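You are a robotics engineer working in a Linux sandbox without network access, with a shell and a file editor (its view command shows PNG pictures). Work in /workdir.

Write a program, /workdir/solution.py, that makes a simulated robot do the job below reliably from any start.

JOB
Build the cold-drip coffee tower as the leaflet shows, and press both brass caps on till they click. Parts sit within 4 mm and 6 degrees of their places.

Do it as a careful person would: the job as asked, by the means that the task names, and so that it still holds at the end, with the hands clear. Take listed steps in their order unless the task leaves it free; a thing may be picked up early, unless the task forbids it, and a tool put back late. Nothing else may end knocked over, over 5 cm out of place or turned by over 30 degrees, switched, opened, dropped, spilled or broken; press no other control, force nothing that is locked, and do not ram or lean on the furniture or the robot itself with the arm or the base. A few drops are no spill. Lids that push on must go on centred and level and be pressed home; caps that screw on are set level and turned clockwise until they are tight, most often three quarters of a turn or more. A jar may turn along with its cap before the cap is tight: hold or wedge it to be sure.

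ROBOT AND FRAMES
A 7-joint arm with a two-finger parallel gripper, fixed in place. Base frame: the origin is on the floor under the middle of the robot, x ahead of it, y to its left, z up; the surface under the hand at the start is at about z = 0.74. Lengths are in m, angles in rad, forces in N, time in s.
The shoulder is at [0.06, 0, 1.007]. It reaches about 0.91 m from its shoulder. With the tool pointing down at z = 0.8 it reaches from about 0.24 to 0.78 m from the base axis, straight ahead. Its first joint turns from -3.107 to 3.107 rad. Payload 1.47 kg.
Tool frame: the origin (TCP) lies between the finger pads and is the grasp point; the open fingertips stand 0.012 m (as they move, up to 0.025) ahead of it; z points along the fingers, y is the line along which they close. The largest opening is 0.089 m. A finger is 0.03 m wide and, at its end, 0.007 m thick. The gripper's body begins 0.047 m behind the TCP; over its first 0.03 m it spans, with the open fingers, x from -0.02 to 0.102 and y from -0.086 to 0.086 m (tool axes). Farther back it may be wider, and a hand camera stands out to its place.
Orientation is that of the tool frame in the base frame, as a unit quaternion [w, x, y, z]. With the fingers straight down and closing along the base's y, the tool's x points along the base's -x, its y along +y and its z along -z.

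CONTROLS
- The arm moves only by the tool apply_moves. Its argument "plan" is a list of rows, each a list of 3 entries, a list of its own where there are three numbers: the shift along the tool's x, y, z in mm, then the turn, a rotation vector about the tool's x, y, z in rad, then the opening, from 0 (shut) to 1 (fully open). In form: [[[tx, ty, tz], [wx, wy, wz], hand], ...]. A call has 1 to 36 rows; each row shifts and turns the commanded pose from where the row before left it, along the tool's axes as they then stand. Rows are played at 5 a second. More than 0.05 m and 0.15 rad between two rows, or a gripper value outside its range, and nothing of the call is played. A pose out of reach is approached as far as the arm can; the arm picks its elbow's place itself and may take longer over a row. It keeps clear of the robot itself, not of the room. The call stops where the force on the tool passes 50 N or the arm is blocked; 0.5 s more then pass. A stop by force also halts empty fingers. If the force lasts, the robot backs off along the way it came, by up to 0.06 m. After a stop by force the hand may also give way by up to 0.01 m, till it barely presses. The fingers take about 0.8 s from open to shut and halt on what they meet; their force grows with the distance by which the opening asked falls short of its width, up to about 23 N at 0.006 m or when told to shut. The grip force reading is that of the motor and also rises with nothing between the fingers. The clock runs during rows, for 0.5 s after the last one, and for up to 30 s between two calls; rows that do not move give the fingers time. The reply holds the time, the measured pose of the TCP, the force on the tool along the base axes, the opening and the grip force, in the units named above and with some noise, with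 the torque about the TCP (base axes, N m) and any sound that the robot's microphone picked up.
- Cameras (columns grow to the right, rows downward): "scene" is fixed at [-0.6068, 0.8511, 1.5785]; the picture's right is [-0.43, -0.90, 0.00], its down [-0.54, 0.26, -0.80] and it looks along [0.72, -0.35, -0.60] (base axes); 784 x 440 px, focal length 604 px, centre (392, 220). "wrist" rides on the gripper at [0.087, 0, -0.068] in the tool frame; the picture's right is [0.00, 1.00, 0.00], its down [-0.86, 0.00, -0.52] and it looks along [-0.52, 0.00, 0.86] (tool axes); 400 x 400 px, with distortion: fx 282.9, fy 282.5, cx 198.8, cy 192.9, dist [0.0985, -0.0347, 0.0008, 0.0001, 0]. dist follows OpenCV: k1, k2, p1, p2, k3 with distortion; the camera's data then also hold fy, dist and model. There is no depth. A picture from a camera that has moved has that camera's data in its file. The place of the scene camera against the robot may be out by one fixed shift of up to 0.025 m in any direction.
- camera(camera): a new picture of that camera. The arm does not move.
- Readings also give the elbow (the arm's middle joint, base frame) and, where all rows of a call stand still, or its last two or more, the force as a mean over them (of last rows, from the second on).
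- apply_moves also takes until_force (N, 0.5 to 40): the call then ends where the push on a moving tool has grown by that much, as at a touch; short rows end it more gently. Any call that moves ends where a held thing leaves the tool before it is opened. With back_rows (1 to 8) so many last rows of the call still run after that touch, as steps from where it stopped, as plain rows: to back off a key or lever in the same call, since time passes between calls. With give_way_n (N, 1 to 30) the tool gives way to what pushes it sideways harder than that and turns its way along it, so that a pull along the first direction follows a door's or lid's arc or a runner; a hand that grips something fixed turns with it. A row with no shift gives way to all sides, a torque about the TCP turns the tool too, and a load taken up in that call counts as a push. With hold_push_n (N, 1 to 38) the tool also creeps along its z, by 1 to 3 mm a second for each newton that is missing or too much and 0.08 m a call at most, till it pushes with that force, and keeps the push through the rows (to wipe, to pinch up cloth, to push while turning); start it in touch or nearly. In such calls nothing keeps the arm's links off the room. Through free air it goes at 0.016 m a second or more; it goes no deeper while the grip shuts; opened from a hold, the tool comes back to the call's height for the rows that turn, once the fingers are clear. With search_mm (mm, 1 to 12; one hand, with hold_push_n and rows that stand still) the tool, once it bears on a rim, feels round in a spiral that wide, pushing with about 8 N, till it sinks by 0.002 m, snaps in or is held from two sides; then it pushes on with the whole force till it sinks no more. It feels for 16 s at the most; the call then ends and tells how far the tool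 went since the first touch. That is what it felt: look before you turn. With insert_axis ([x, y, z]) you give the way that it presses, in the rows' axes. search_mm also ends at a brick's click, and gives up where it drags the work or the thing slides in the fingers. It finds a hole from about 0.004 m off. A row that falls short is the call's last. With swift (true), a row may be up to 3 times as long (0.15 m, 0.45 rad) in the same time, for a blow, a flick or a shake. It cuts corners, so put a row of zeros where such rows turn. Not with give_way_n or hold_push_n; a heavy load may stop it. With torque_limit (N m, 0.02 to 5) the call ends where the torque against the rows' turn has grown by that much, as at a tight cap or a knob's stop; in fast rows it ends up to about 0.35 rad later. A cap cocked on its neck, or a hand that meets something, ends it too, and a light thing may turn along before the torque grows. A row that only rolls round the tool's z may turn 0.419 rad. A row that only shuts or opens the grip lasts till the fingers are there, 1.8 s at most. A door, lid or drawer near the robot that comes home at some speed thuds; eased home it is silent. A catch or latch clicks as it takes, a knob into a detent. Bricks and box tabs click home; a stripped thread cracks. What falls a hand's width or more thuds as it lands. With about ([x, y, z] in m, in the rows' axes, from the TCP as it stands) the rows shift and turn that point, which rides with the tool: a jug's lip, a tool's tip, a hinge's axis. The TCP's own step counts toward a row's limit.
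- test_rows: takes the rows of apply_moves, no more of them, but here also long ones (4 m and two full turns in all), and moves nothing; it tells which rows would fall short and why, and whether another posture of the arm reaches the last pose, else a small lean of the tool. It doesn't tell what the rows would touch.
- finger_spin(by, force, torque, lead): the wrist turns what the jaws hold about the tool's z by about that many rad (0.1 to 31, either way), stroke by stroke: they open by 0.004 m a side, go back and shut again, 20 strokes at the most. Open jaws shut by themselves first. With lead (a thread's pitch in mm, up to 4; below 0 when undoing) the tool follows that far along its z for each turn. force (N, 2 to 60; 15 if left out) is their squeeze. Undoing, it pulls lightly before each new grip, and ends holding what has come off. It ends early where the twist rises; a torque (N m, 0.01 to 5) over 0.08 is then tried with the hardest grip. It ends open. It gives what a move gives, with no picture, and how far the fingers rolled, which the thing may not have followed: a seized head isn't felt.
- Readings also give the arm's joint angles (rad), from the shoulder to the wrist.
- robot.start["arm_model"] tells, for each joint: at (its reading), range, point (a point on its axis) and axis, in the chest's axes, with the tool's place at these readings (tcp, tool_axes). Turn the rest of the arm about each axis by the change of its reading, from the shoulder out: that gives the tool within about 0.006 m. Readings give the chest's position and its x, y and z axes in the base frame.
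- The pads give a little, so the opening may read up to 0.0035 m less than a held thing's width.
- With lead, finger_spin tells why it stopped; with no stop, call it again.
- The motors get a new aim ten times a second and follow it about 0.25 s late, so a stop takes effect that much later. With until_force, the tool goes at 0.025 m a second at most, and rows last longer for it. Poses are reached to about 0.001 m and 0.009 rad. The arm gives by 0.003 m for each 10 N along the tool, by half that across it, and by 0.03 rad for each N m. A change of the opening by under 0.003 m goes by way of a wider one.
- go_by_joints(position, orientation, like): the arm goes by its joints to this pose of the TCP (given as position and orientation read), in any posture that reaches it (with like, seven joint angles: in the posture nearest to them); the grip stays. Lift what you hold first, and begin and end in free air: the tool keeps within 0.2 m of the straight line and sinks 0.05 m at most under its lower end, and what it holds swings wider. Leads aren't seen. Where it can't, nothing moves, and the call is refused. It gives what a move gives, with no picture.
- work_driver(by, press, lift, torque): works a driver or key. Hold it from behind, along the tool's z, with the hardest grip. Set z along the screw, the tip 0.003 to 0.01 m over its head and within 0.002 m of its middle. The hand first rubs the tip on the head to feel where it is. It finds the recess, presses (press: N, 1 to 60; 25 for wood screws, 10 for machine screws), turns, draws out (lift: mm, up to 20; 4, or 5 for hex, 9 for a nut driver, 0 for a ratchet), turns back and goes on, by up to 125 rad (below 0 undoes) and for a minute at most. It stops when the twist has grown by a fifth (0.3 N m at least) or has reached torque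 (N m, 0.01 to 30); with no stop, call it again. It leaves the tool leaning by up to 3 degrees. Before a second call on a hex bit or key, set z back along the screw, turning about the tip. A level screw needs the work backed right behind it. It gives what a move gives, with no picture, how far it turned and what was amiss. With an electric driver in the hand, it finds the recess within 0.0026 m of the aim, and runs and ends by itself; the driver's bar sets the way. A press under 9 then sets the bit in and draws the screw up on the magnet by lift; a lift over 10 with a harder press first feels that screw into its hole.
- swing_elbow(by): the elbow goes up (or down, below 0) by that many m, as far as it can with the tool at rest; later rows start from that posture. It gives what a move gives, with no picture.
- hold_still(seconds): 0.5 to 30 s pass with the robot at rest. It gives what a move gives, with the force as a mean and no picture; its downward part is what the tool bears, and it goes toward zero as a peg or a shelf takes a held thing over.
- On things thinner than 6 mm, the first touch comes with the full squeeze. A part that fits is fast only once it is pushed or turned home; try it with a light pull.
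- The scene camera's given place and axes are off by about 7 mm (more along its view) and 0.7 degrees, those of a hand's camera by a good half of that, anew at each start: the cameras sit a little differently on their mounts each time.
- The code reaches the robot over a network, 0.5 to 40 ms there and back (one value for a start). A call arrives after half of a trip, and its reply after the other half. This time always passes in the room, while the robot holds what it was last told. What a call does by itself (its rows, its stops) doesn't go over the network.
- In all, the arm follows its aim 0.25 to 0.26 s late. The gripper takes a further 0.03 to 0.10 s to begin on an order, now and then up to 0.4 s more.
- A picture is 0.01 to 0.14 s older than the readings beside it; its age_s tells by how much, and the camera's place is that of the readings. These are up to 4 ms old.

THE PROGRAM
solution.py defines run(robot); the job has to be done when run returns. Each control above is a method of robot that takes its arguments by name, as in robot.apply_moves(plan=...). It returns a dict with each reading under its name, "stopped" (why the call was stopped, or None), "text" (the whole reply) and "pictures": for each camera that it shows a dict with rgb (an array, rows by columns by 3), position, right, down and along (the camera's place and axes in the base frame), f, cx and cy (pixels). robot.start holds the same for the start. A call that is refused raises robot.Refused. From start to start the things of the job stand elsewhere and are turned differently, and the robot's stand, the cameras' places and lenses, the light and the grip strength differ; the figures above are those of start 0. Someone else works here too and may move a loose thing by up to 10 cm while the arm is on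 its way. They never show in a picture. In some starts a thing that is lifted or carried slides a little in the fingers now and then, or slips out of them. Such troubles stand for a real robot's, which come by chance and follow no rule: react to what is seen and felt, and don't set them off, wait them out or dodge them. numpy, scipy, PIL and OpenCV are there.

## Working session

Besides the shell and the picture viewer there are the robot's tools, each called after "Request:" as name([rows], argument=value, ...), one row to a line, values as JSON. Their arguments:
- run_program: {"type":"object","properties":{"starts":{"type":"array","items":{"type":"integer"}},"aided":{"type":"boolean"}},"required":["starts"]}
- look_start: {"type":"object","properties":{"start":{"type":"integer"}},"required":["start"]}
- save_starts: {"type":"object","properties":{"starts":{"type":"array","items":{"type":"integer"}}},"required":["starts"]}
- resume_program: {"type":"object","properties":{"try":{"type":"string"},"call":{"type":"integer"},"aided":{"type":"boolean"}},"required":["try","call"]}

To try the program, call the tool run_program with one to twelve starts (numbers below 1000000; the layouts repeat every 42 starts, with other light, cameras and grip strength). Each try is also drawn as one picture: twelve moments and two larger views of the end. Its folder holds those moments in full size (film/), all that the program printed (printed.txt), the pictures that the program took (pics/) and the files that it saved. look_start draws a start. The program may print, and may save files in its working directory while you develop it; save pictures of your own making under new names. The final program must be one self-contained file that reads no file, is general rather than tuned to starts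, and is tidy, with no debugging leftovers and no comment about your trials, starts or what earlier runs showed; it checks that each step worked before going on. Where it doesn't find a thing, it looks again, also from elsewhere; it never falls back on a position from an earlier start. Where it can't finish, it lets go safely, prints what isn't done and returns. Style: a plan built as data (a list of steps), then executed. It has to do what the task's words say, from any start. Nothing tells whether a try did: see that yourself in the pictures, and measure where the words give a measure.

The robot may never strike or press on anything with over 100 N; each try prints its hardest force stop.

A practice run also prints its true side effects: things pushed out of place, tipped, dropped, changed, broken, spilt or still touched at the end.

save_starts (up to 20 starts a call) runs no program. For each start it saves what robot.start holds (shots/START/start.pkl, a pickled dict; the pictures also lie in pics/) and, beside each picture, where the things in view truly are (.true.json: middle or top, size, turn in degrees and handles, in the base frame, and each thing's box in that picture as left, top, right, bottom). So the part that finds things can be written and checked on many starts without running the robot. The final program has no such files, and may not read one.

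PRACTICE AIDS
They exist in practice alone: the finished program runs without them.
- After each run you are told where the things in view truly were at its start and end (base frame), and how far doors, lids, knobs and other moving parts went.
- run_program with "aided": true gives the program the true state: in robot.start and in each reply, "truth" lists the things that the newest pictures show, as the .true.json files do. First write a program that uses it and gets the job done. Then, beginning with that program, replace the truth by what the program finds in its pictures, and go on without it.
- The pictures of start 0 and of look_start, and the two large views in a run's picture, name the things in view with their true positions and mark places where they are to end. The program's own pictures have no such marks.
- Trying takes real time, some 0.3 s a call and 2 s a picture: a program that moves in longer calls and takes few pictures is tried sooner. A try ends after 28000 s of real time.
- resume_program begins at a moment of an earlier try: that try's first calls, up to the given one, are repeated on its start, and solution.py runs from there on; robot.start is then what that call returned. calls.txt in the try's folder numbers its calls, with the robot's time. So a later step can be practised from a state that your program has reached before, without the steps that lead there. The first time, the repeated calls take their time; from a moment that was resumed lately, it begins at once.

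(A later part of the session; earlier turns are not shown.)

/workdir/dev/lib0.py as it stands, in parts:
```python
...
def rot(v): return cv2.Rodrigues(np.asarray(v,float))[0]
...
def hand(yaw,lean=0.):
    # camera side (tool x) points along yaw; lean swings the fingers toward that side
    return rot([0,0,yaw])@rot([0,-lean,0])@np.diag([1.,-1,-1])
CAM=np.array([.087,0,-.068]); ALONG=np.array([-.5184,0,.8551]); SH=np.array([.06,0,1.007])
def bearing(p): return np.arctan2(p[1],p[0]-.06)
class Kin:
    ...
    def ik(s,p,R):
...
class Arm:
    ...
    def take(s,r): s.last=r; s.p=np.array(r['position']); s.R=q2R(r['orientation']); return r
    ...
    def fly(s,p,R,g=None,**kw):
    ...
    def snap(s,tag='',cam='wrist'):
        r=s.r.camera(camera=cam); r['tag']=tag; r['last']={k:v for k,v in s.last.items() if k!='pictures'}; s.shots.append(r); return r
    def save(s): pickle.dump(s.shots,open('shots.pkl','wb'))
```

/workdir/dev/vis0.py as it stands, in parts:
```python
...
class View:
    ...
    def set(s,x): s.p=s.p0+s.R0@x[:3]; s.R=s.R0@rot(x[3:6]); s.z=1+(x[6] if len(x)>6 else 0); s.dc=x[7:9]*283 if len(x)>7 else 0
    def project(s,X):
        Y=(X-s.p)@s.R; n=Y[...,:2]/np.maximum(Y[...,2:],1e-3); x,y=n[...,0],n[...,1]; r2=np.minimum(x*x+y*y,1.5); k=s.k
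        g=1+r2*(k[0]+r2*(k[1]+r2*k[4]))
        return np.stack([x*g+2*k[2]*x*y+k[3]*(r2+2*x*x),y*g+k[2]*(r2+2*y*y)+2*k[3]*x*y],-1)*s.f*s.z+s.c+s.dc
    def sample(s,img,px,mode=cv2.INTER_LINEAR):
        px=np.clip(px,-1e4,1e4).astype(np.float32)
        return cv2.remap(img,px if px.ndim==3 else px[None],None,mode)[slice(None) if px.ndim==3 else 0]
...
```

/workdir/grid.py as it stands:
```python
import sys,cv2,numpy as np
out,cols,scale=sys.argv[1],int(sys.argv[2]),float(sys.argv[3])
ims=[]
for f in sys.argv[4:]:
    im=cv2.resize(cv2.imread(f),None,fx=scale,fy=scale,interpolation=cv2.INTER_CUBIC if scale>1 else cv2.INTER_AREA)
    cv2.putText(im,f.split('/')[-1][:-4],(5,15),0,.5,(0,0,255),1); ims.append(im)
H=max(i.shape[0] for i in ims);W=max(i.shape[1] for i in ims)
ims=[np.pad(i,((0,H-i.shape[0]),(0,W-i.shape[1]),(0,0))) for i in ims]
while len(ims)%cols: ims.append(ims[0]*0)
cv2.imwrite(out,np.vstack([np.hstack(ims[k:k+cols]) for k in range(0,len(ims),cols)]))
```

View /workdir/v/a.png

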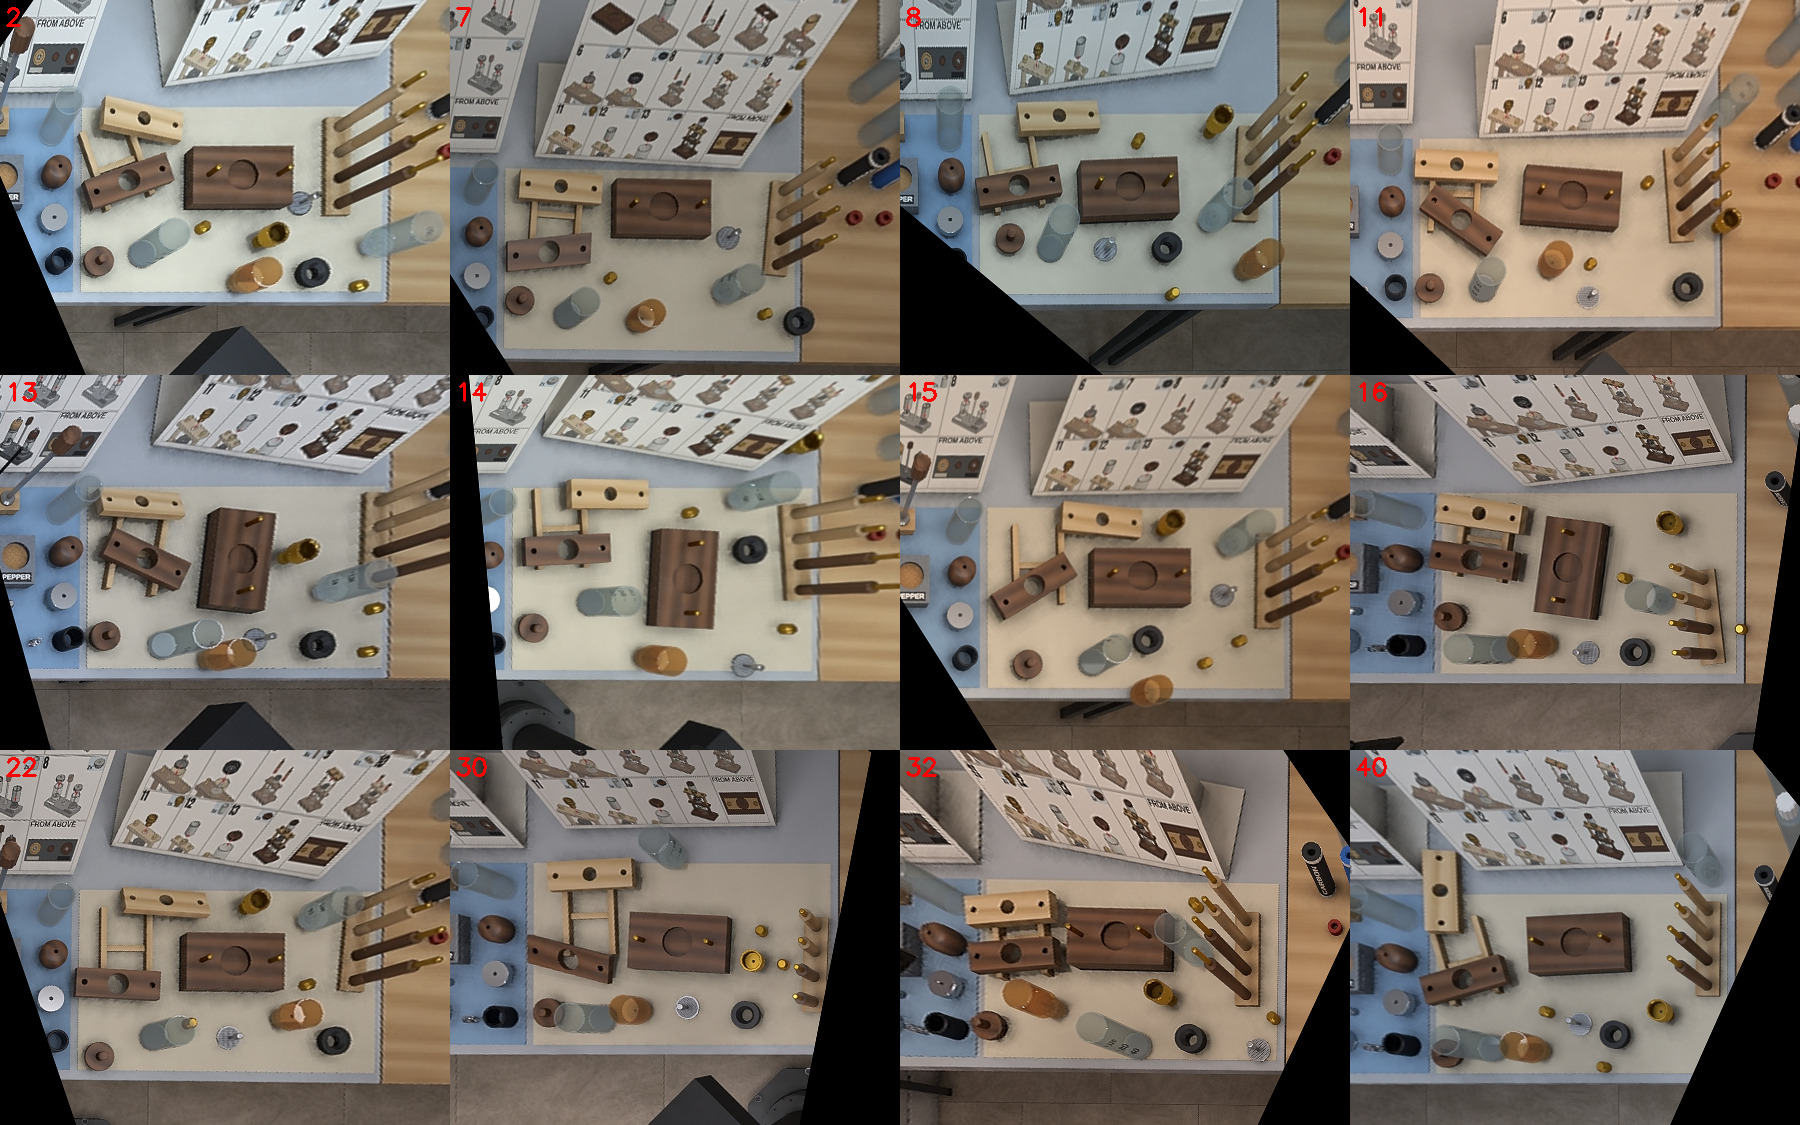

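```bash
cd /workdir; cat > dev/surv.py <<'E'
SURVEY=[(.22,.04,.5,.45),(.23,-.12,1.7,.3),(.06,0,2.8,0),(0,-.12,0,0),(-.22,.08,-.5,.5),(-.27,-.12,-1.7,.3),(-.17,.02,-3.0,0.1)]
def survey_poses(B):
    b=bearing(B); out=[]
    for lat,rad,yaw,lean in SURVEY:
        t=np.r_[B[:2],.75]+rot([0,0,b])@[rad,lat,0]; R=hand(b+yaw,lean); al=R@ALONG
        p=t-R@CAM; p=p+al*(1.035-p[2])/al[2]
        r=np.hypot(p[0]-.06,p[1]); r2=np.clip(r,.3,.64+.2*lean*np.cos(yaw)); p[:2]=SH[:2]+(p[:2]-SH[:2])*r2/r
        out.append((p,R))
    return out
E
python3 - <<'E'
exec(open('dev/lib0.py').read()); exec(open('dev/vis0.py').read()); exec(open('dev/surv.py').read())
import json,collections
C=collections.Counter()
for i in range(42):
    s=pickle.load(open(f'shots/{i}/start.pkl','rb')); k=Kin(s); v=View(s['pictures']['wrist'])
    T=json.load(open(f'shots/{i}/pics/000_scene.true.json'))['things']; P=np.array([t['centre'] for t in T]); n=np.zeros(len(T),int)
    for j,(p,R) in enumerate(survey_poses(P[0])):
        q=k.ik(p,R)
        if q is None or abs(q[6])>2.95: print('unreach',i,j,p,q)
        v.p=p+R@CAM; v.R=R@np.array([[0,1,0],[-.8551,0,-.5184],[-.5184,0,.8551]]).T
        for m,t in enumerate(T):
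            X=P[m]+np.array([[a,b,c] for a in(-1,1) for b in(-1,1) for c in(-1,1)])*t['size']/2@rot([0,0,np.radians(t['yaw'])]).T
            n[m]+=v.sample(v.free,v.project(X),cv2.INTER_NEAREST).all()
    C.update(n.tolist())
    for m,t in enumerate(T):
        if n[m]<2: print(i,t['name'],n[m])
print(C)
E
```

```text
0 pale post 1
0 pale post 1
0 dark shelf 1
0 pale shelf 1
1 mesh filter 1
1 water flask 1
1 flask lid 1
2 pale shelf 1
2 water flask 1
2 flask lid 1
2 brass cap 1
3 mesh filter 1
4 tower base 1
4 dark post 1
4 pale shelf 1
4 drip ring 1
4 brass cap 1
5 tower base 1
5 coffee beaker 1
5 dark post 1
5 grounds cup 1
5 drip ring 1
5 flask lid 1
6 dark shelf 1
6 pale shelf 1
6 flask lid 1
7 dark post 1
7 pale shelf 1
7 grounds cup 1
7 drip ring 0
7 flask lid 1
7 brass cap 1
8 grounds cup 1
9 pale shelf 1
9 drip ring 1
10 pale shelf 1
10 brass dripper 1
10 water flask 1
11 pale shelf 1
11 drip ring 1
11 water flask 1
11 flask lid 1
12 coffee beaker 1
12 brass dripper 1
12 water flask 0
13 tower base 1
13 pale shelf 1
13 flask lid 1
13 brass cap 1
14 tower base 1
14 dark shelf 1
14 pale shelf 1
14 brass dripper 1
15 pale shelf 1
15 grounds cup 1
16 tower base 1
16 dark post 1
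16 dark post 1
16 pale shelf 1
16 brass cap 1
17 pale shelf 1
17 water flask 1
18 coffee beaker 1
18 pale shelf 1
18 brass dripper 0
18 flask lid 1
19 pale post 1
19 brass cap 1
20 dark post 1
20 pale shelf 1
20 brass dripper 1
21 pale shelf 1
21 water flask 0
22 pale post 1
22 flask lid 1
23 pale post 1
23 pale shelf 1
23 water flask 1
24 pale post 1
24 flask lid 1
24 brass cap 1
24 brass cap 1
25 dark shelf 1
25 pale shelf 1
26 coffee beaker 0
26 pale shelf 1
26 mesh filter 1
26 brass dripper 1
26 flask lid 1
26 brass cap 1
26 brass cap 1
27 water flask 0
27 flask lid 1
28 pale shelf 1
28 brass dripper 0
30 dark post 1
30 pale shelf 1
30 water flask 1
30 flask lid 1
31 pale post 1
31 pale shelf 1
31 grounds cup 1
31 brass dripper 0
31 flask lid 1
32 tower base 1
32 mesh filter 1
32 flask lid 1
33 coffee beaker 1
33 grounds cup 1
33 brass dripper 1
33 flask lid 1
34 tower base 1
34 coffee beaker 1
34 flask lid 1
35 coffee beaker 1
35 pale shelf 1
35 grounds cup 1
35 drip ring 1
35 flask lid 1
36 mesh filter 1
36 water flask 1
36 flask lid 1
37 tower base 1
37 coffee beaker 1
37 mesh filter 1
37 flask lid 1
38 flask lid 1
39 flask lid 1
40 coffee beaker 1
40 pale shelf 1
40 grounds cup 1
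40 water flask 1
40 flask lid 1
41 pale shelf 1
41 grounds cup 1
Counter({2: 228, 3: 160, 1: 127, 4: 91, 5: 53, 0: 8, 6: 5})
```

```bash
cd /workdir; cat > dev/surv.py <<'E'
SURVEY=[(.2,.04,.4,.5),(.25,-.15,1.3,.35),(.16,-.03,2.7,.1),(0,-.15,0,.15),(-.16,.05,0,.5),(-.3,.02,-.7,.45),(-.26,-.17,-1.6,.35),(-.17,.02,-2.9,0.1)]
def survey_poses(B,SURVEY=SURVEY):
    b=bearing(B); out=[]
    for lat,rad,yaw,lean in SURVEY:
        t=np.r_[B[:2],.75]+rot([0,0,b])@[rad,lat,0]; R=hand(b+yaw,lean); al=R@np.array([-.4,0,.92])
        p=t-R@CAM; p=p+al*(1.08-p[2])/al[2]
        r=np.hypot(p[0]-.06,p[1]); r2=np.clip(r,.3,.61+.24*lean*np.cos(yaw)); p[:2]=SH[:2]+(p[:2]-SH[:2])*r2/r
        out.append((p,R))
    return out
E
cat > dev/cover.py <<'E'
exec(open('dev/lib0.py').read()); exec(open('dev/vis0.py').read()); exec(open('dev/surv.py').read())
import json,collections
C=collections.Counter()
for i in range(42):
    s=pickle.load(open(f'shots/{i}/start.pkl','rb')); k=Kin(s); v=View(s['pictures']['wrist'])
    T=json.load(open(f'shots/{i}/pics/000_scene.true.json'))['things']; P=np.array([t['centre'] for t in T]); n=np.zeros(len(T),int)
    for j,(p,R) in enumerate(survey_poses(P[0])):
        q=k.ik(p,R)
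        if q is None or abs(q[6])>2.95: print('unreach',i,j,p,q)
        v.p=p+R@CAM; v.R=R@np.array([[0,1,0],[-.8551,0,-.5184],[-.5184,0,.8551]]).T
        for m,t in enumerate(T):
            X=P[m]+np.array([[a,b,c] for a in(-.8,0,.8) for b in(-.8,0,.8) for c in(-1,1)])*t['size']/2@rot([0,0,np.radians(t['yaw'])]).T
            n[m]+=v.sample(v.free,v.project(X),cv2.INTER_NEAREST).mean()>.8
    C.update(n.tolist())
    for m,t in enumerate(T):
        if n[m]<2: print(i,t['name'],n[m],(P[m]-P[0])@rot([0,0,bearing(P[0])]))
print(C)
E
python3 dev/cover.py
```

```text
6 flask lid 1 [-0.1467  0.301  -0.009 ]
12 coffee beaker 1 [-0.1824  0.2903  0.016 ]
18 flask lid 1 [-0.1494  0.3186 -0.009 ]
22 flask lid 1 [-0.1616  0.2746 -0.009 ]
35 flask lid 1 [-0.2015  0.2992 -0.009 ]
36 flask lid 1 [-0.1403  0.3122 -0.009 ]
40 flask lid 1 [-0.1456  0.3152 -0.009 ]
Counter({4: 275, 3: 166, 5: 77, 6: 62, 7: 40, 2: 34, 8: 11, 1: 7})
```

```bash
cd /workdir; sed -i 's/(.16,-.03,2.7,.1)/(.2,-.07,2.7,.1)/' dev/surv.py; python3 dev/cover.py; cat dev/lib0.py dev/surv.py - > solution.py <<'E'
def run(robot):
    a=Arm(robot); t0=time.time(); a.say=lambda *x:None
    c=robot.start['pictures']['scene']; q=c['position']+c['along']*(.8-c['position'][2])/c['along'][2]; b=bearing(q)
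    B=np.array([t['centre'] for t in robot.start['truth'] if t['name']=='tower base'][0]); E=[]
    for p,R in [(np.array([.06+.5*np.cos(b),.5*np.sin(b),1.17]),hand(b,.5))]+survey_poses(B):
        a.fly(p,R); a.take(robot.apply_moves(plan=[[[0,0,0],[0,0,0],1]])); a.snap(); E.append(round(float(np.linalg.norm(a.p-p))*1000))
    a.shots.append(robot.start)
    a.save(); print(time.time()-t0,E)
E
```

```text
Counter({4: 271, 3: 170, 5: 78, 6: 62, 2: 43, 7: 39, 8: 9})
```

Request:
run_program(starts=[7,30,40], aided=true)

```text
start 7: the program ran to its end; ended at 32 s after 27 calls; force stops 0; side effects: none; picture: runs/008_start7/film.png
truly, at the start (base frame, m): tower base middle [0.292, 0.576, 0.764], turned -45.0 degrees; coffee beaker middle [0.015, 0.556, 0.781], turned -26.0 degrees; dark post middle [0.388, 0.33, 0.809], turned -50.0 degrees; pale post middle [0.465, 0.395, 0.8], turned -50.0 degrees; dark post middle [0.426, 0.363, 0.809], turned -50.0 degrees; pale post middle [0.503, 0.427, 0.8], turned -50.0 degrees; dark shelf middle [0.066, 0.672, 0.759], turned -40.0 degrees; pale shelf middle [0.173, 0.748, 0.759], turned -49.0 degrees; grounds cup middle [0.106, 0.448, 0.769], turned 153.0 degrees; mesh filter middle [0.36, 0.438, 0.756], turned -167.0 degrees; drip ring middle [0.338, 0.219, 0.75], turned 152.0 degrees; brass dripper middle [0.589, 0.553, 0.758], turned 147.0 degrees; water flask middle [0.273, 0.368, 0.779], turned -161.0 degrees; flask lid middle [-0.038, 0.644, 0.755], turned -67.0 degrees; brass cap middle [0.127, 0.548, 0.75], turned 94.0 degrees; brass cap middle [0.302, 0.276, 0.75], turned -178.0 degrees
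truly, at the end (base frame, m): tower base middle [0.292, 0.576, 0.764], turned -45.0 degrees; coffee beaker middle [0.015, 0.556, 0.781], turned -26.0 degrees; dark post middle [0.388, 0.33, 0.809], turned -50.0 degrees; pale post middle [0.465, 0.395, 0.8], turned -50.0 degrees; dark post middle [0.426, 0.363, 0.809], turned -50.0 degrees; pale post middle [0.503, 0.427, 0.8], turned -50.0 degrees; dark shelf middle [0.066, 0.672, 0.759], turned -40.0 degrees; pale shelf middle [0.173, 0.748, 0.759], turned -49.0 degrees; grounds cup middle [0.106, 0.448, 0.769], turned 153.0 degrees; mesh filter middle [0.36, 0.438, 0.756], turned -167.0 degrees; drip ring middle [0.338, 0.219, 0.75], turned 152.0 degrees; brass dripper middle [0.589, 0.553, 0.758], turned 147.0 degrees; water flask middle [0.273, 0.368, 0.779], turned -161.0 degrees; flask lid middle [-0.038, 0.644, 0.755], turned -67.0 degrees; brass cap middle [0.127, 0.548, 0.75], turned 94.0 degrees; brass cap middle [0.302, 0.276, 0.75], turned -178.0 degrees
37.48006224632263 [3, 2, 4, 1, 1, 2, 3, 2, 2]

start 30: the program ran to its end; ended at 30 s after 27 calls; force stops 0; side effects: none; picture: runs/008_start30/film.png
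truly, at the start (base frame, m): tower base middle [0.338, 0.421, 0.764], turned -48.0 degrees; coffee beaker middle [0.117, 0.429, 0.781], turned -55.0 degrees; dark post middle [0.441, 0.154, 0.809], turned -47.0 degrees; pale post middle [0.514, 0.223, 0.8], turned -47.0 degrees; dark post middle [0.477, 0.188, 0.809], turned -47.0 degrees; pale post middle [0.55, 0.257, 0.8], turned -47.0 degrees; dark shelf middle [0.162, 0.55, 0.755], turned -60.0 degrees; pale shelf middle [0.31, 0.634, 0.759], turned -42.0 degrees; grounds cup middle [0.185, 0.384, 0.769], turned -46.0 degrees; mesh filter middle [0.254, 0.325, 0.756], turned -98.0 degrees; drip ring middle [0.328, 0.229, 0.75], turned -37.0 degrees; brass dripper middle [0.416, 0.289, 0.76], turned 43.0 degrees; water flask middle [0.451, 0.553, 0.778], turned 34.0 degrees; flask lid middle [0.055, 0.508, 0.755], turned -106.0 degrees; brass cap middle [0.451, 0.249, 0.75], turned -82.0 degrees; brass cap middle [0.467, 0.327, 0.75], turned 87.0 degrees
truly, at the end (base frame, m): tower base middle [0.338, 0.421, 0.764], turned -48.0 degrees; coffee beaker middle [0.117, 0.429, 0.781], turned -55.0 degrees; dark post middle [0.441, 0.154, 0.809], turned -47.0 degrees; pale post middle [0.514, 0.223, 0.8], turned -47.0 degrees; dark post middle [0.477, 0.188, 0.809], turned -47.0 degrees; pale post middle [0.55, 0.257, 0.8], turned -47.0 degrees; dark shelf middle [0.162, 0.55, 0.755], turned -60.0 degrees; pale shelf middle [0.31, 0.634, 0.759], turned -42.0 degrees; grounds cup middle [0.185, 0.384, 0.769], turned -46.0 degrees; mesh filter middle [0.254, 0.325, 0.756], turned -98.0 degrees; drip ring middle [0.328, 0.229, 0.75], turned -37.0 degrees; brass dripper middle [0.416, 0.289, 0.76], turned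 43.0 degrees; water flask middle [0.451, 0.553, 0.778], turned 34.0 degrees; flask lid middle [0.055, 0.508, 0.755], turned -106.0 degrees; brass cap middle [0.451, 0.249, 0.75], turned -82.0 degrees; brass cap middle [0.467, 0.327, 0.75], turned 87.0 degrees
36.1265070438385 [2, 5, 2, 2, 1, 2, 1, 1, 3]

start 40: the program ran to its end; ended at 32 s after 27 calls; force stops 0; side effects: none; picture: runs/008_start40/film.png
truly, at the start (base frame, m): tower base middle [0.379, 0.526, 0.764], turned 138.0 degrees; coffee beaker middle [0.1, 0.515, 0.781], turned 135.0 degrees; dark post middle [0.501, 0.292, 0.809], turned -46.0 degrees; pale post middle [0.573, 0.362, 0.8], turned -46.0 degrees; dark post middle [0.537, 0.327, 0.809], turned -46.0 degrees; pale post middle [0.609, 0.396, 0.8], turned -46.0 degrees; dark shelf middle [0.17, 0.633, 0.759], turned -29.0 degrees; pale shelf middle [0.26, 0.796, 0.753], turned -131.0 degrees; grounds cup middle [0.168, 0.44, 0.769], turned -35.0 degrees; mesh filter middle [0.263, 0.422, 0.756], turned -132.0 degrees; drip ring middle [0.301, 0.351, 0.75], turned 122.0 degrees; brass dripper middle [0.403, 0.309, 0.76], turned -145.0 degrees; water flask middle [0.666, 0.448, 0.777], turned -84.0 degrees; flask lid middle [0.034, 0.565, 0.755], turned -28.0 degrees; brass cap middle [0.235, 0.483, 0.75], turned 161.0 degrees; brass cap middle [0.238, 0.323, 0.75], turned -38.0 degrees
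truly, at the end (base frame, m): tower base middle [0.379, 0.526, 0.764], turned 138.0 degrees; coffee beaker middle [0.1, 0.515, 0.781], turned 135.0 degrees; dark post middle [0.501, 0.292, 0.809], turned -46.0 degrees; pale post middle [0.573, 0.362, 0.8], turned -46.0 degrees; dark post middle [0.537, 0.327, 0.809], turned -46.0 degrees; pale post middle [0.609, 0.396, 0.8], turned -46.0 degrees; dark shelf middle [0.17, 0.633, 0.759], turned -29.0 degrees; pale shelf middle [0.26, 0.796, 0.753], turned -131.0 degrees; grounds cup middle [0.168, 0.44, 0.769], turned -35.0 degrees; mesh filter middle [0.263, 0.422, 0.756], turned -132.0 degrees; drip ring middle [0.301, 0.351, 0.75], turned 122.0 degrees; brass dripper middle [0.403, 0.309, 0.76], turned -145.0 degrees; water flask middle [0.666, 0.448, 0.777], turned -84.0 degrees; flask lid middle [0.034, 0.565, 0.755], turned -28.0 degrees; brass cap middle [0.235, 0.483, 0.75], turned 161.0 degrees; brass cap middle [0.238, 0.323, 0.75], turned -38.0 degrees
37.82725548744202 [1, 1, 1, 1, 0, 1, 1, 1, 1]
```

```bash
cd /workdir; python3 grid.py v/a.png 3 1.25 $(ls runs/*_start7/pics/*wrist.png | tail -9)
```

```text
(no output)
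```

View /workdir/v/a.png

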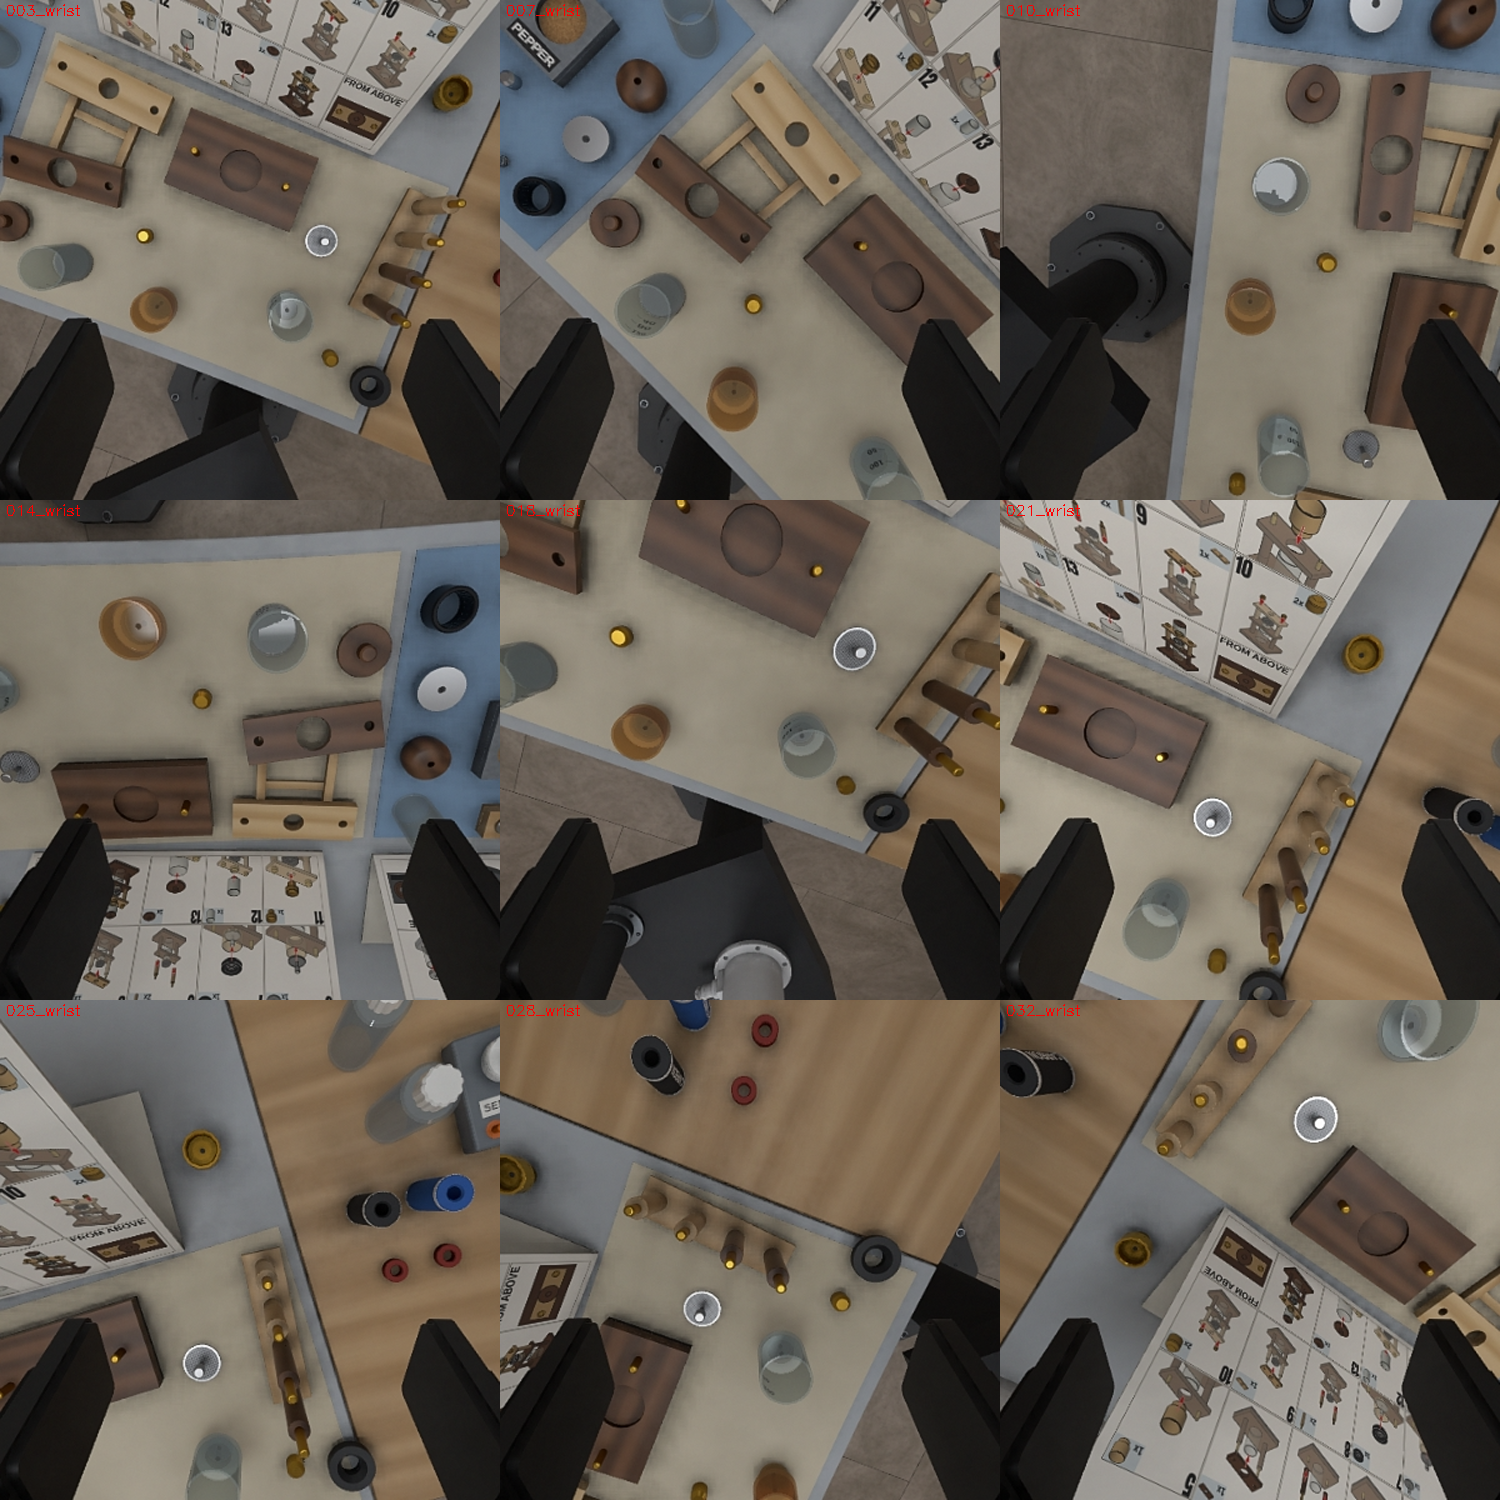

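```bash
cd /workdir; python3 - <<'E'
exec(open('dev/lib0.py').read()); exec(open('dev/vis0.py').read())
seen={}
for f in ('006_start38','008_start7','008_start30','008_start40'):
    S=pickle.load(open(f'runs/{f}/shots.pkl','rb'))
    for s in S:
        for t in s['truth']:
            if t['name'] not in M and (f,t['name']) not in seen: seen[f,t['name']]=t; print(f,*t.values())
for s in S[:-1]: print(s['last']['joint angles'])
S=[s for f in ('006','007') for s in pickle.load(open(f'runs/{f}_start38/shots.pkl','rb'))]
fix=np.r_[-5.1,-1.96,-2.56,-4.39,6.86,6.5]/1000
t=seen['006_start38','coffee tower leaflet']
def flat(s,c,R,hx,hy,st):
    v=View(s['pictures']['wrist']); v.set(fix); v.p=v.p+[.0012,-.0006,0]
    u,w=np.meshgrid(np.arange(-hx,hx,st),np.arange(hy,-hy,-st)); return v.sample(v.rgb,v.project(c+u[...,None]*R[:,0]+w[...,None]*R[:,1]),cv2.INTER_CUBIC)[:,:,::-1]
R=rot([0,0,np.radians(t['yaw'])])@rot([np.radians(60),0,0])
I=[flat(S[k],np.array(t['centre']),R,.25,.2,.001) for k in (26,28,29)]
I+=[flat(S[k],np.array([.52,.25,.7534]),np.eye(3),.125,.1,.0005) for k in (33,34,35)]
cv2.imwrite('v/a.png',np.vstack([np.hstack(I[:3]),np.hstack(I[3:])]))
E
```

```text
[1.124, -0.288, 0.021, 1.946, 0.01, 0.981, -0.009]
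[1.194, 0.059, 0.098, 1.838, 0.086, 0.756, -0.176]
[1.203, -0.08, 0.143, 1.878, 0.326, 1.164, -1.089]
[1.262, 0.318, 0.194, 1.307, 0.012, 1.583, -2.278]
[1.04, -0.056, -0.017, 1.82, 0.007, 1.229, -0.009]
[0.853, 0.073, -0.141, 1.817, 0.218, 0.784, -0.428]
[0.979, 0.239, -0.377, 1.595, -0.054, 0.895, 0.333]
[1.101, -0.031, -0.394, 1.806, -0.361, 1.279, 1.37]
[1.018, 0.586, -0.489, 0.944, 0.202, 1.747, 2.491]Traceback (most recent call last):
  File "<stdin>", line 11, in <module>
KeyError: ('006_start38', 'coffee tower leaflet')
```

View /workdir/v/a.png

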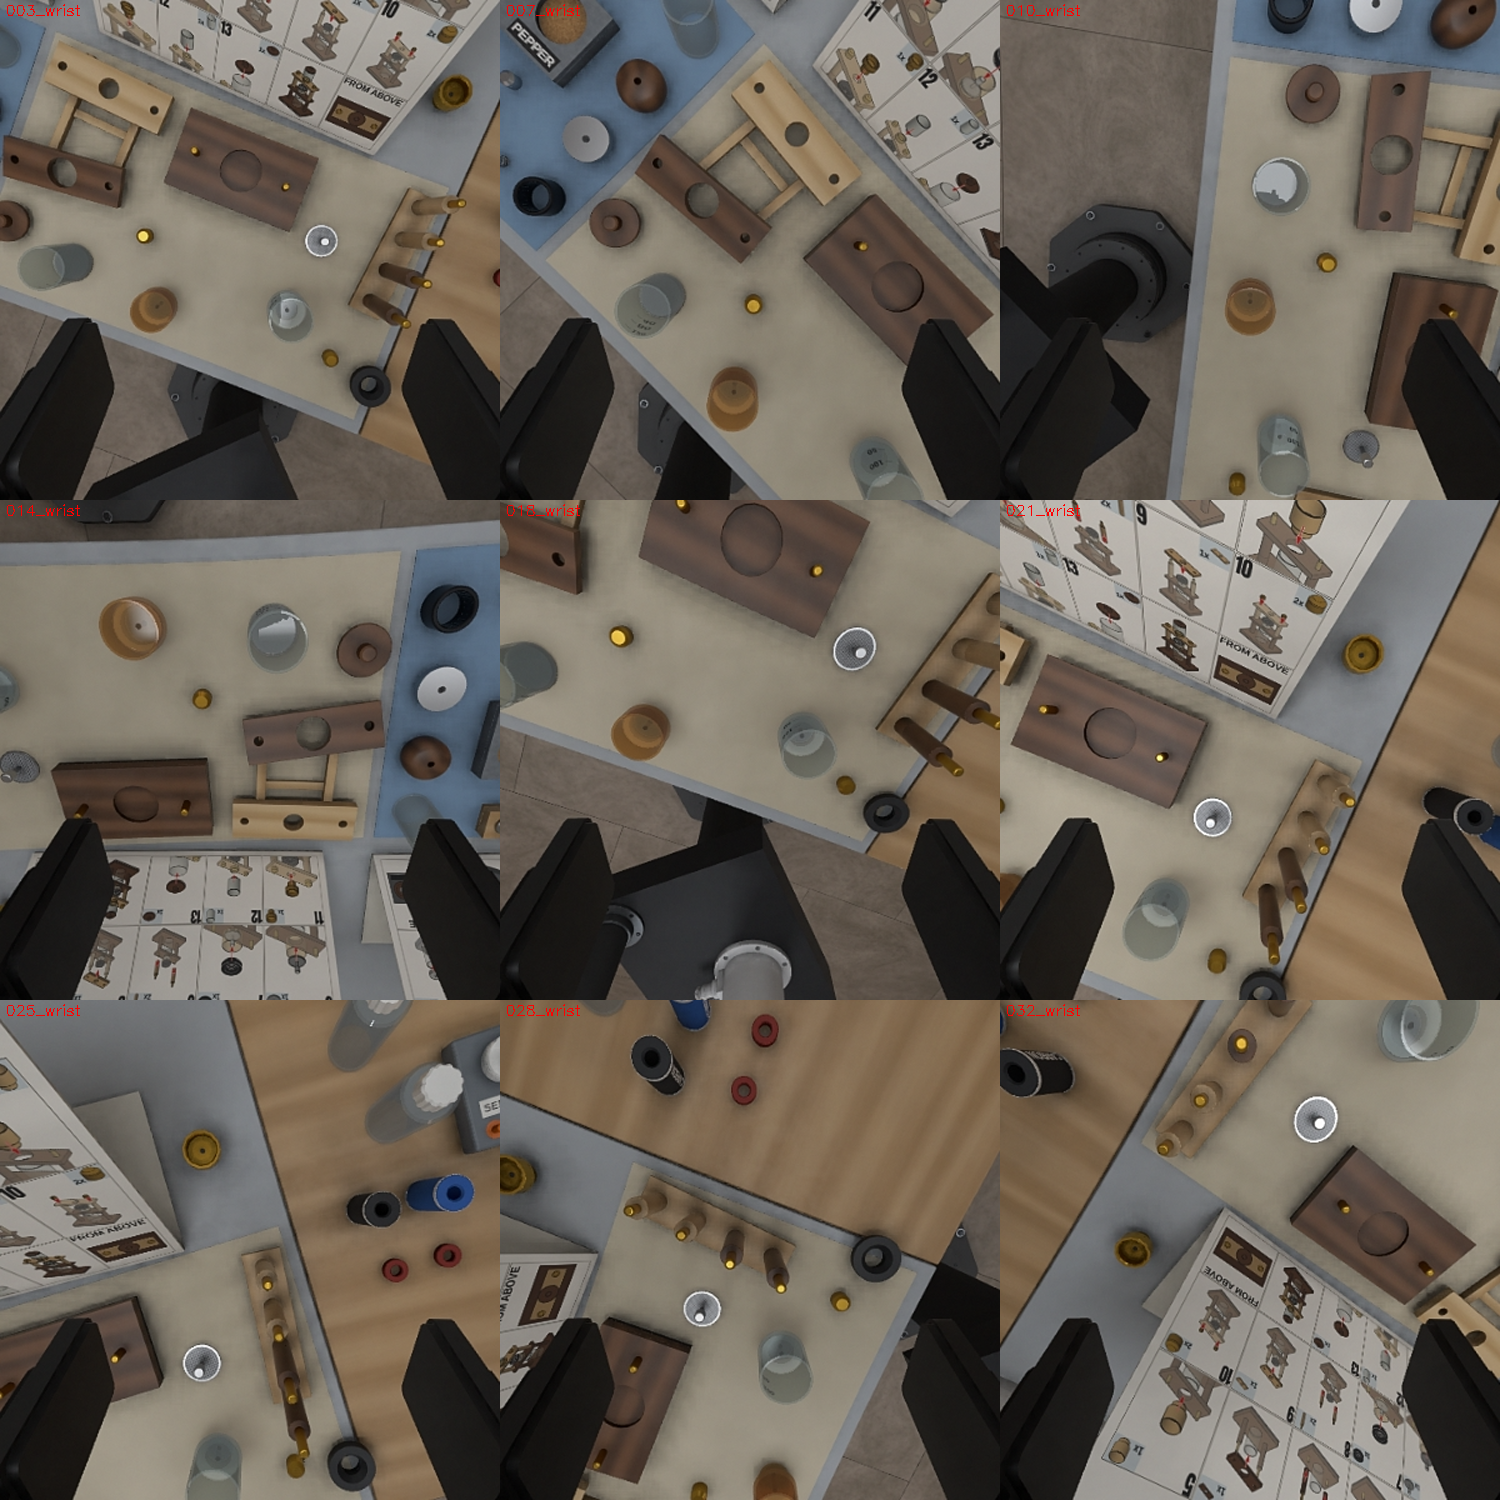

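```bash
cd /workdir; python3 - <<'E'
exec(open('dev/lib0.py').read()); exec(open('dev/vis0.py').read())
S=[s for f in ('006','007') for s in pickle.load(open(f'runs/{f}_start38/shots.pkl','rb'))]
fix=np.r_[-5.1,-1.96,-2.56,-4.39,6.86,6.5]/1000
def flat(s,c,R,hx,hy,st):
    v=View(s['pictures']['wrist']); v.set(fix); v.p=v.p+[.0012,-.0006,0]
    u,w=np.meshgrid(np.arange(-hx,hx,st),np.arange(hy,-hy,-st)); return v.sample(v.rgb,v.project(c+u[...,None]*R[:,0]+w[...,None]*R[:,1]),cv2.INTER_CUBIC)[:,:,::-1]
R=rot([0,0,np.radians(-77)])@rot([np.radians(60),0,0])
I=[flat(S[k],np.array([0.81, 0.021, 0.873]),R,.25,.2,.001) for k in (26,28,32)]
I+=[flat(S[k],np.array([.52,.25,.7534]),np.eye(3),.125,.1,.0005) for k in (34,35)]+[flat(S[6],np.array([.506,-.197,.7494]),rot([0,0,.087]),.125,.1,.0005)]
cv2.imwrite('v/a.png',np.vstack([np.hstack(I[:3]),np.hstack(I[3:])]))
E
```

```text
(no output)
```

View /workdir/v/a.png

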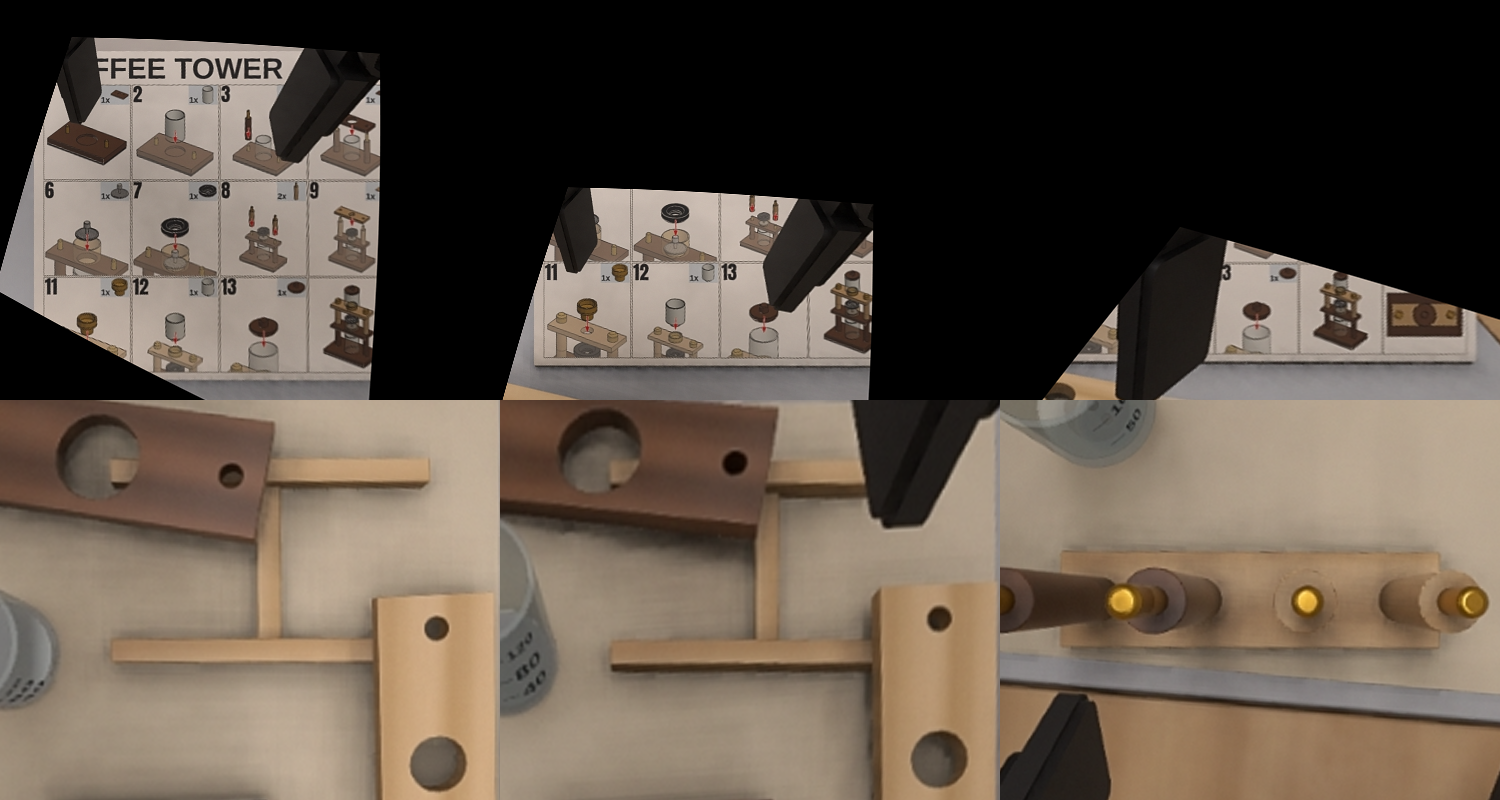

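```bash
cd /workdir; python3 - <<'E'
exec(open('dev/lib0.py').read()); exec(open('dev/vis0.py').read())
from scipy.optimize import minimize
from scipy.signal import find_peaks
S=pickle.load(open(f'runs/006_start38/shots.pkl','rb'))[26:]
fix=np.r_[-5.1,-1.96,-2.56,-4.39,6.86,6.5]/1000
V=[View(s['pictures']['wrist']) for s in S]
for v in V: v.set(fix); v.p=v.p+[.0012,-.0006,0]; v.g=v.img.mean(2)
def frame(x):
    R=rot([0,0,np.radians(-77+x[1])])@rot([np.radians(60+x[2]),0,0]); return np.array([0.81, 0.021, 0.873])+R[:,2]*x[0]/1000,R
def flats(x,st):
    c,R=frame(x); u,w=np.meshgrid(np.arange(-.25,.25,st),np.arange(.2,-.2,-st)); X=c+u[...,None]*R[:,0]+w[...,None]*R[:,1]
    P=[v.project(X) for v in V]; return np.array([v.sample(v.g,p) for v,p in zip(V,P)]),np.array([v.sample(v.free,p,0) for v,p in zip(V,P)])
def cost(x):
    I,W=flats(x,.002); n=W.sum(0); m=(I*W).sum(0)/np.maximum(n,1); return (W*(I-m)**2).sum()/np.maximum(n.astype(int)-1,0).sum()
x=min(([d,0,t] for d in range(0,40,3) for t in (-6,-3,0,3,6)),key=cost)
x=minimize(cost,x,method='Powell').x; print(x,cost(x),frame(x))
I,W=flats(x,.001); m=(I*W).sum(0)/np.maximum(W.sum(0),1); m[W.sum(0)==0]=np.nan
for ax,o,sg in ((0,250,1),(1,200,-1)):
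    p=np.nanmedian(m[60:340] if ax==0 else m[:,60:440],ax); print([sg*(k-o) for k in find_peaks(-p,prominence=10)[0].tolist()],[sg*(k+.5-o) for k in find_peaks(np.abs(np.diff(p)),height=6)[0].tolist()])
E
```

```text
[18.9221 -0.0305 -0.2254] 122.73687548725188 (array([0.7941, 0.0173, 0.8825]), array([[ 0.2244,  0.4906, -0.842 ],
       [-0.9745,  0.113 , -0.1939],
       [ 0.    ,  0.8641,  0.5034]]))
[-201, -162, -122, -73, -41, -13, 4, 11, 40, 74, 93, 121, 170, 195, 201] [-210.5, -200.5, -170.5, -168.5, -162.5, -155.5, -149.5, -146.5, -122.5, -120.5, -88.5, -72.5, -42.5, -39.5, -14.5, -10.5, 4.5, 6.5, 9.5, 12.5, 38.5, 41.5, 65.5, 67.5, 88.5, 95.5, 119.5, 121.5, 142.5, 146.5, 169.5, 174.5, 176.5, 178.5, 183.5, 188.5, 191.5, 197.5, 199.5, 201.5, 210.5, 215.5]
[134, 126, 119, 111, 42, 23, -49, -65, -134, -151, -160] [142.5, 135.5, 132.5, 127.5, 125.5, 120.5, 117.5, 110.5, 64.5, 59.5, 38.5, 25.5, 22.5, -40.5, -44.5, -53.5, -55.5, -62.5, -65.5, -124.5, -135.5, -150.5, -152.5, -158.5, -160.5]<stdin>:19: RuntimeWarning: All-NaN slice encountered
```

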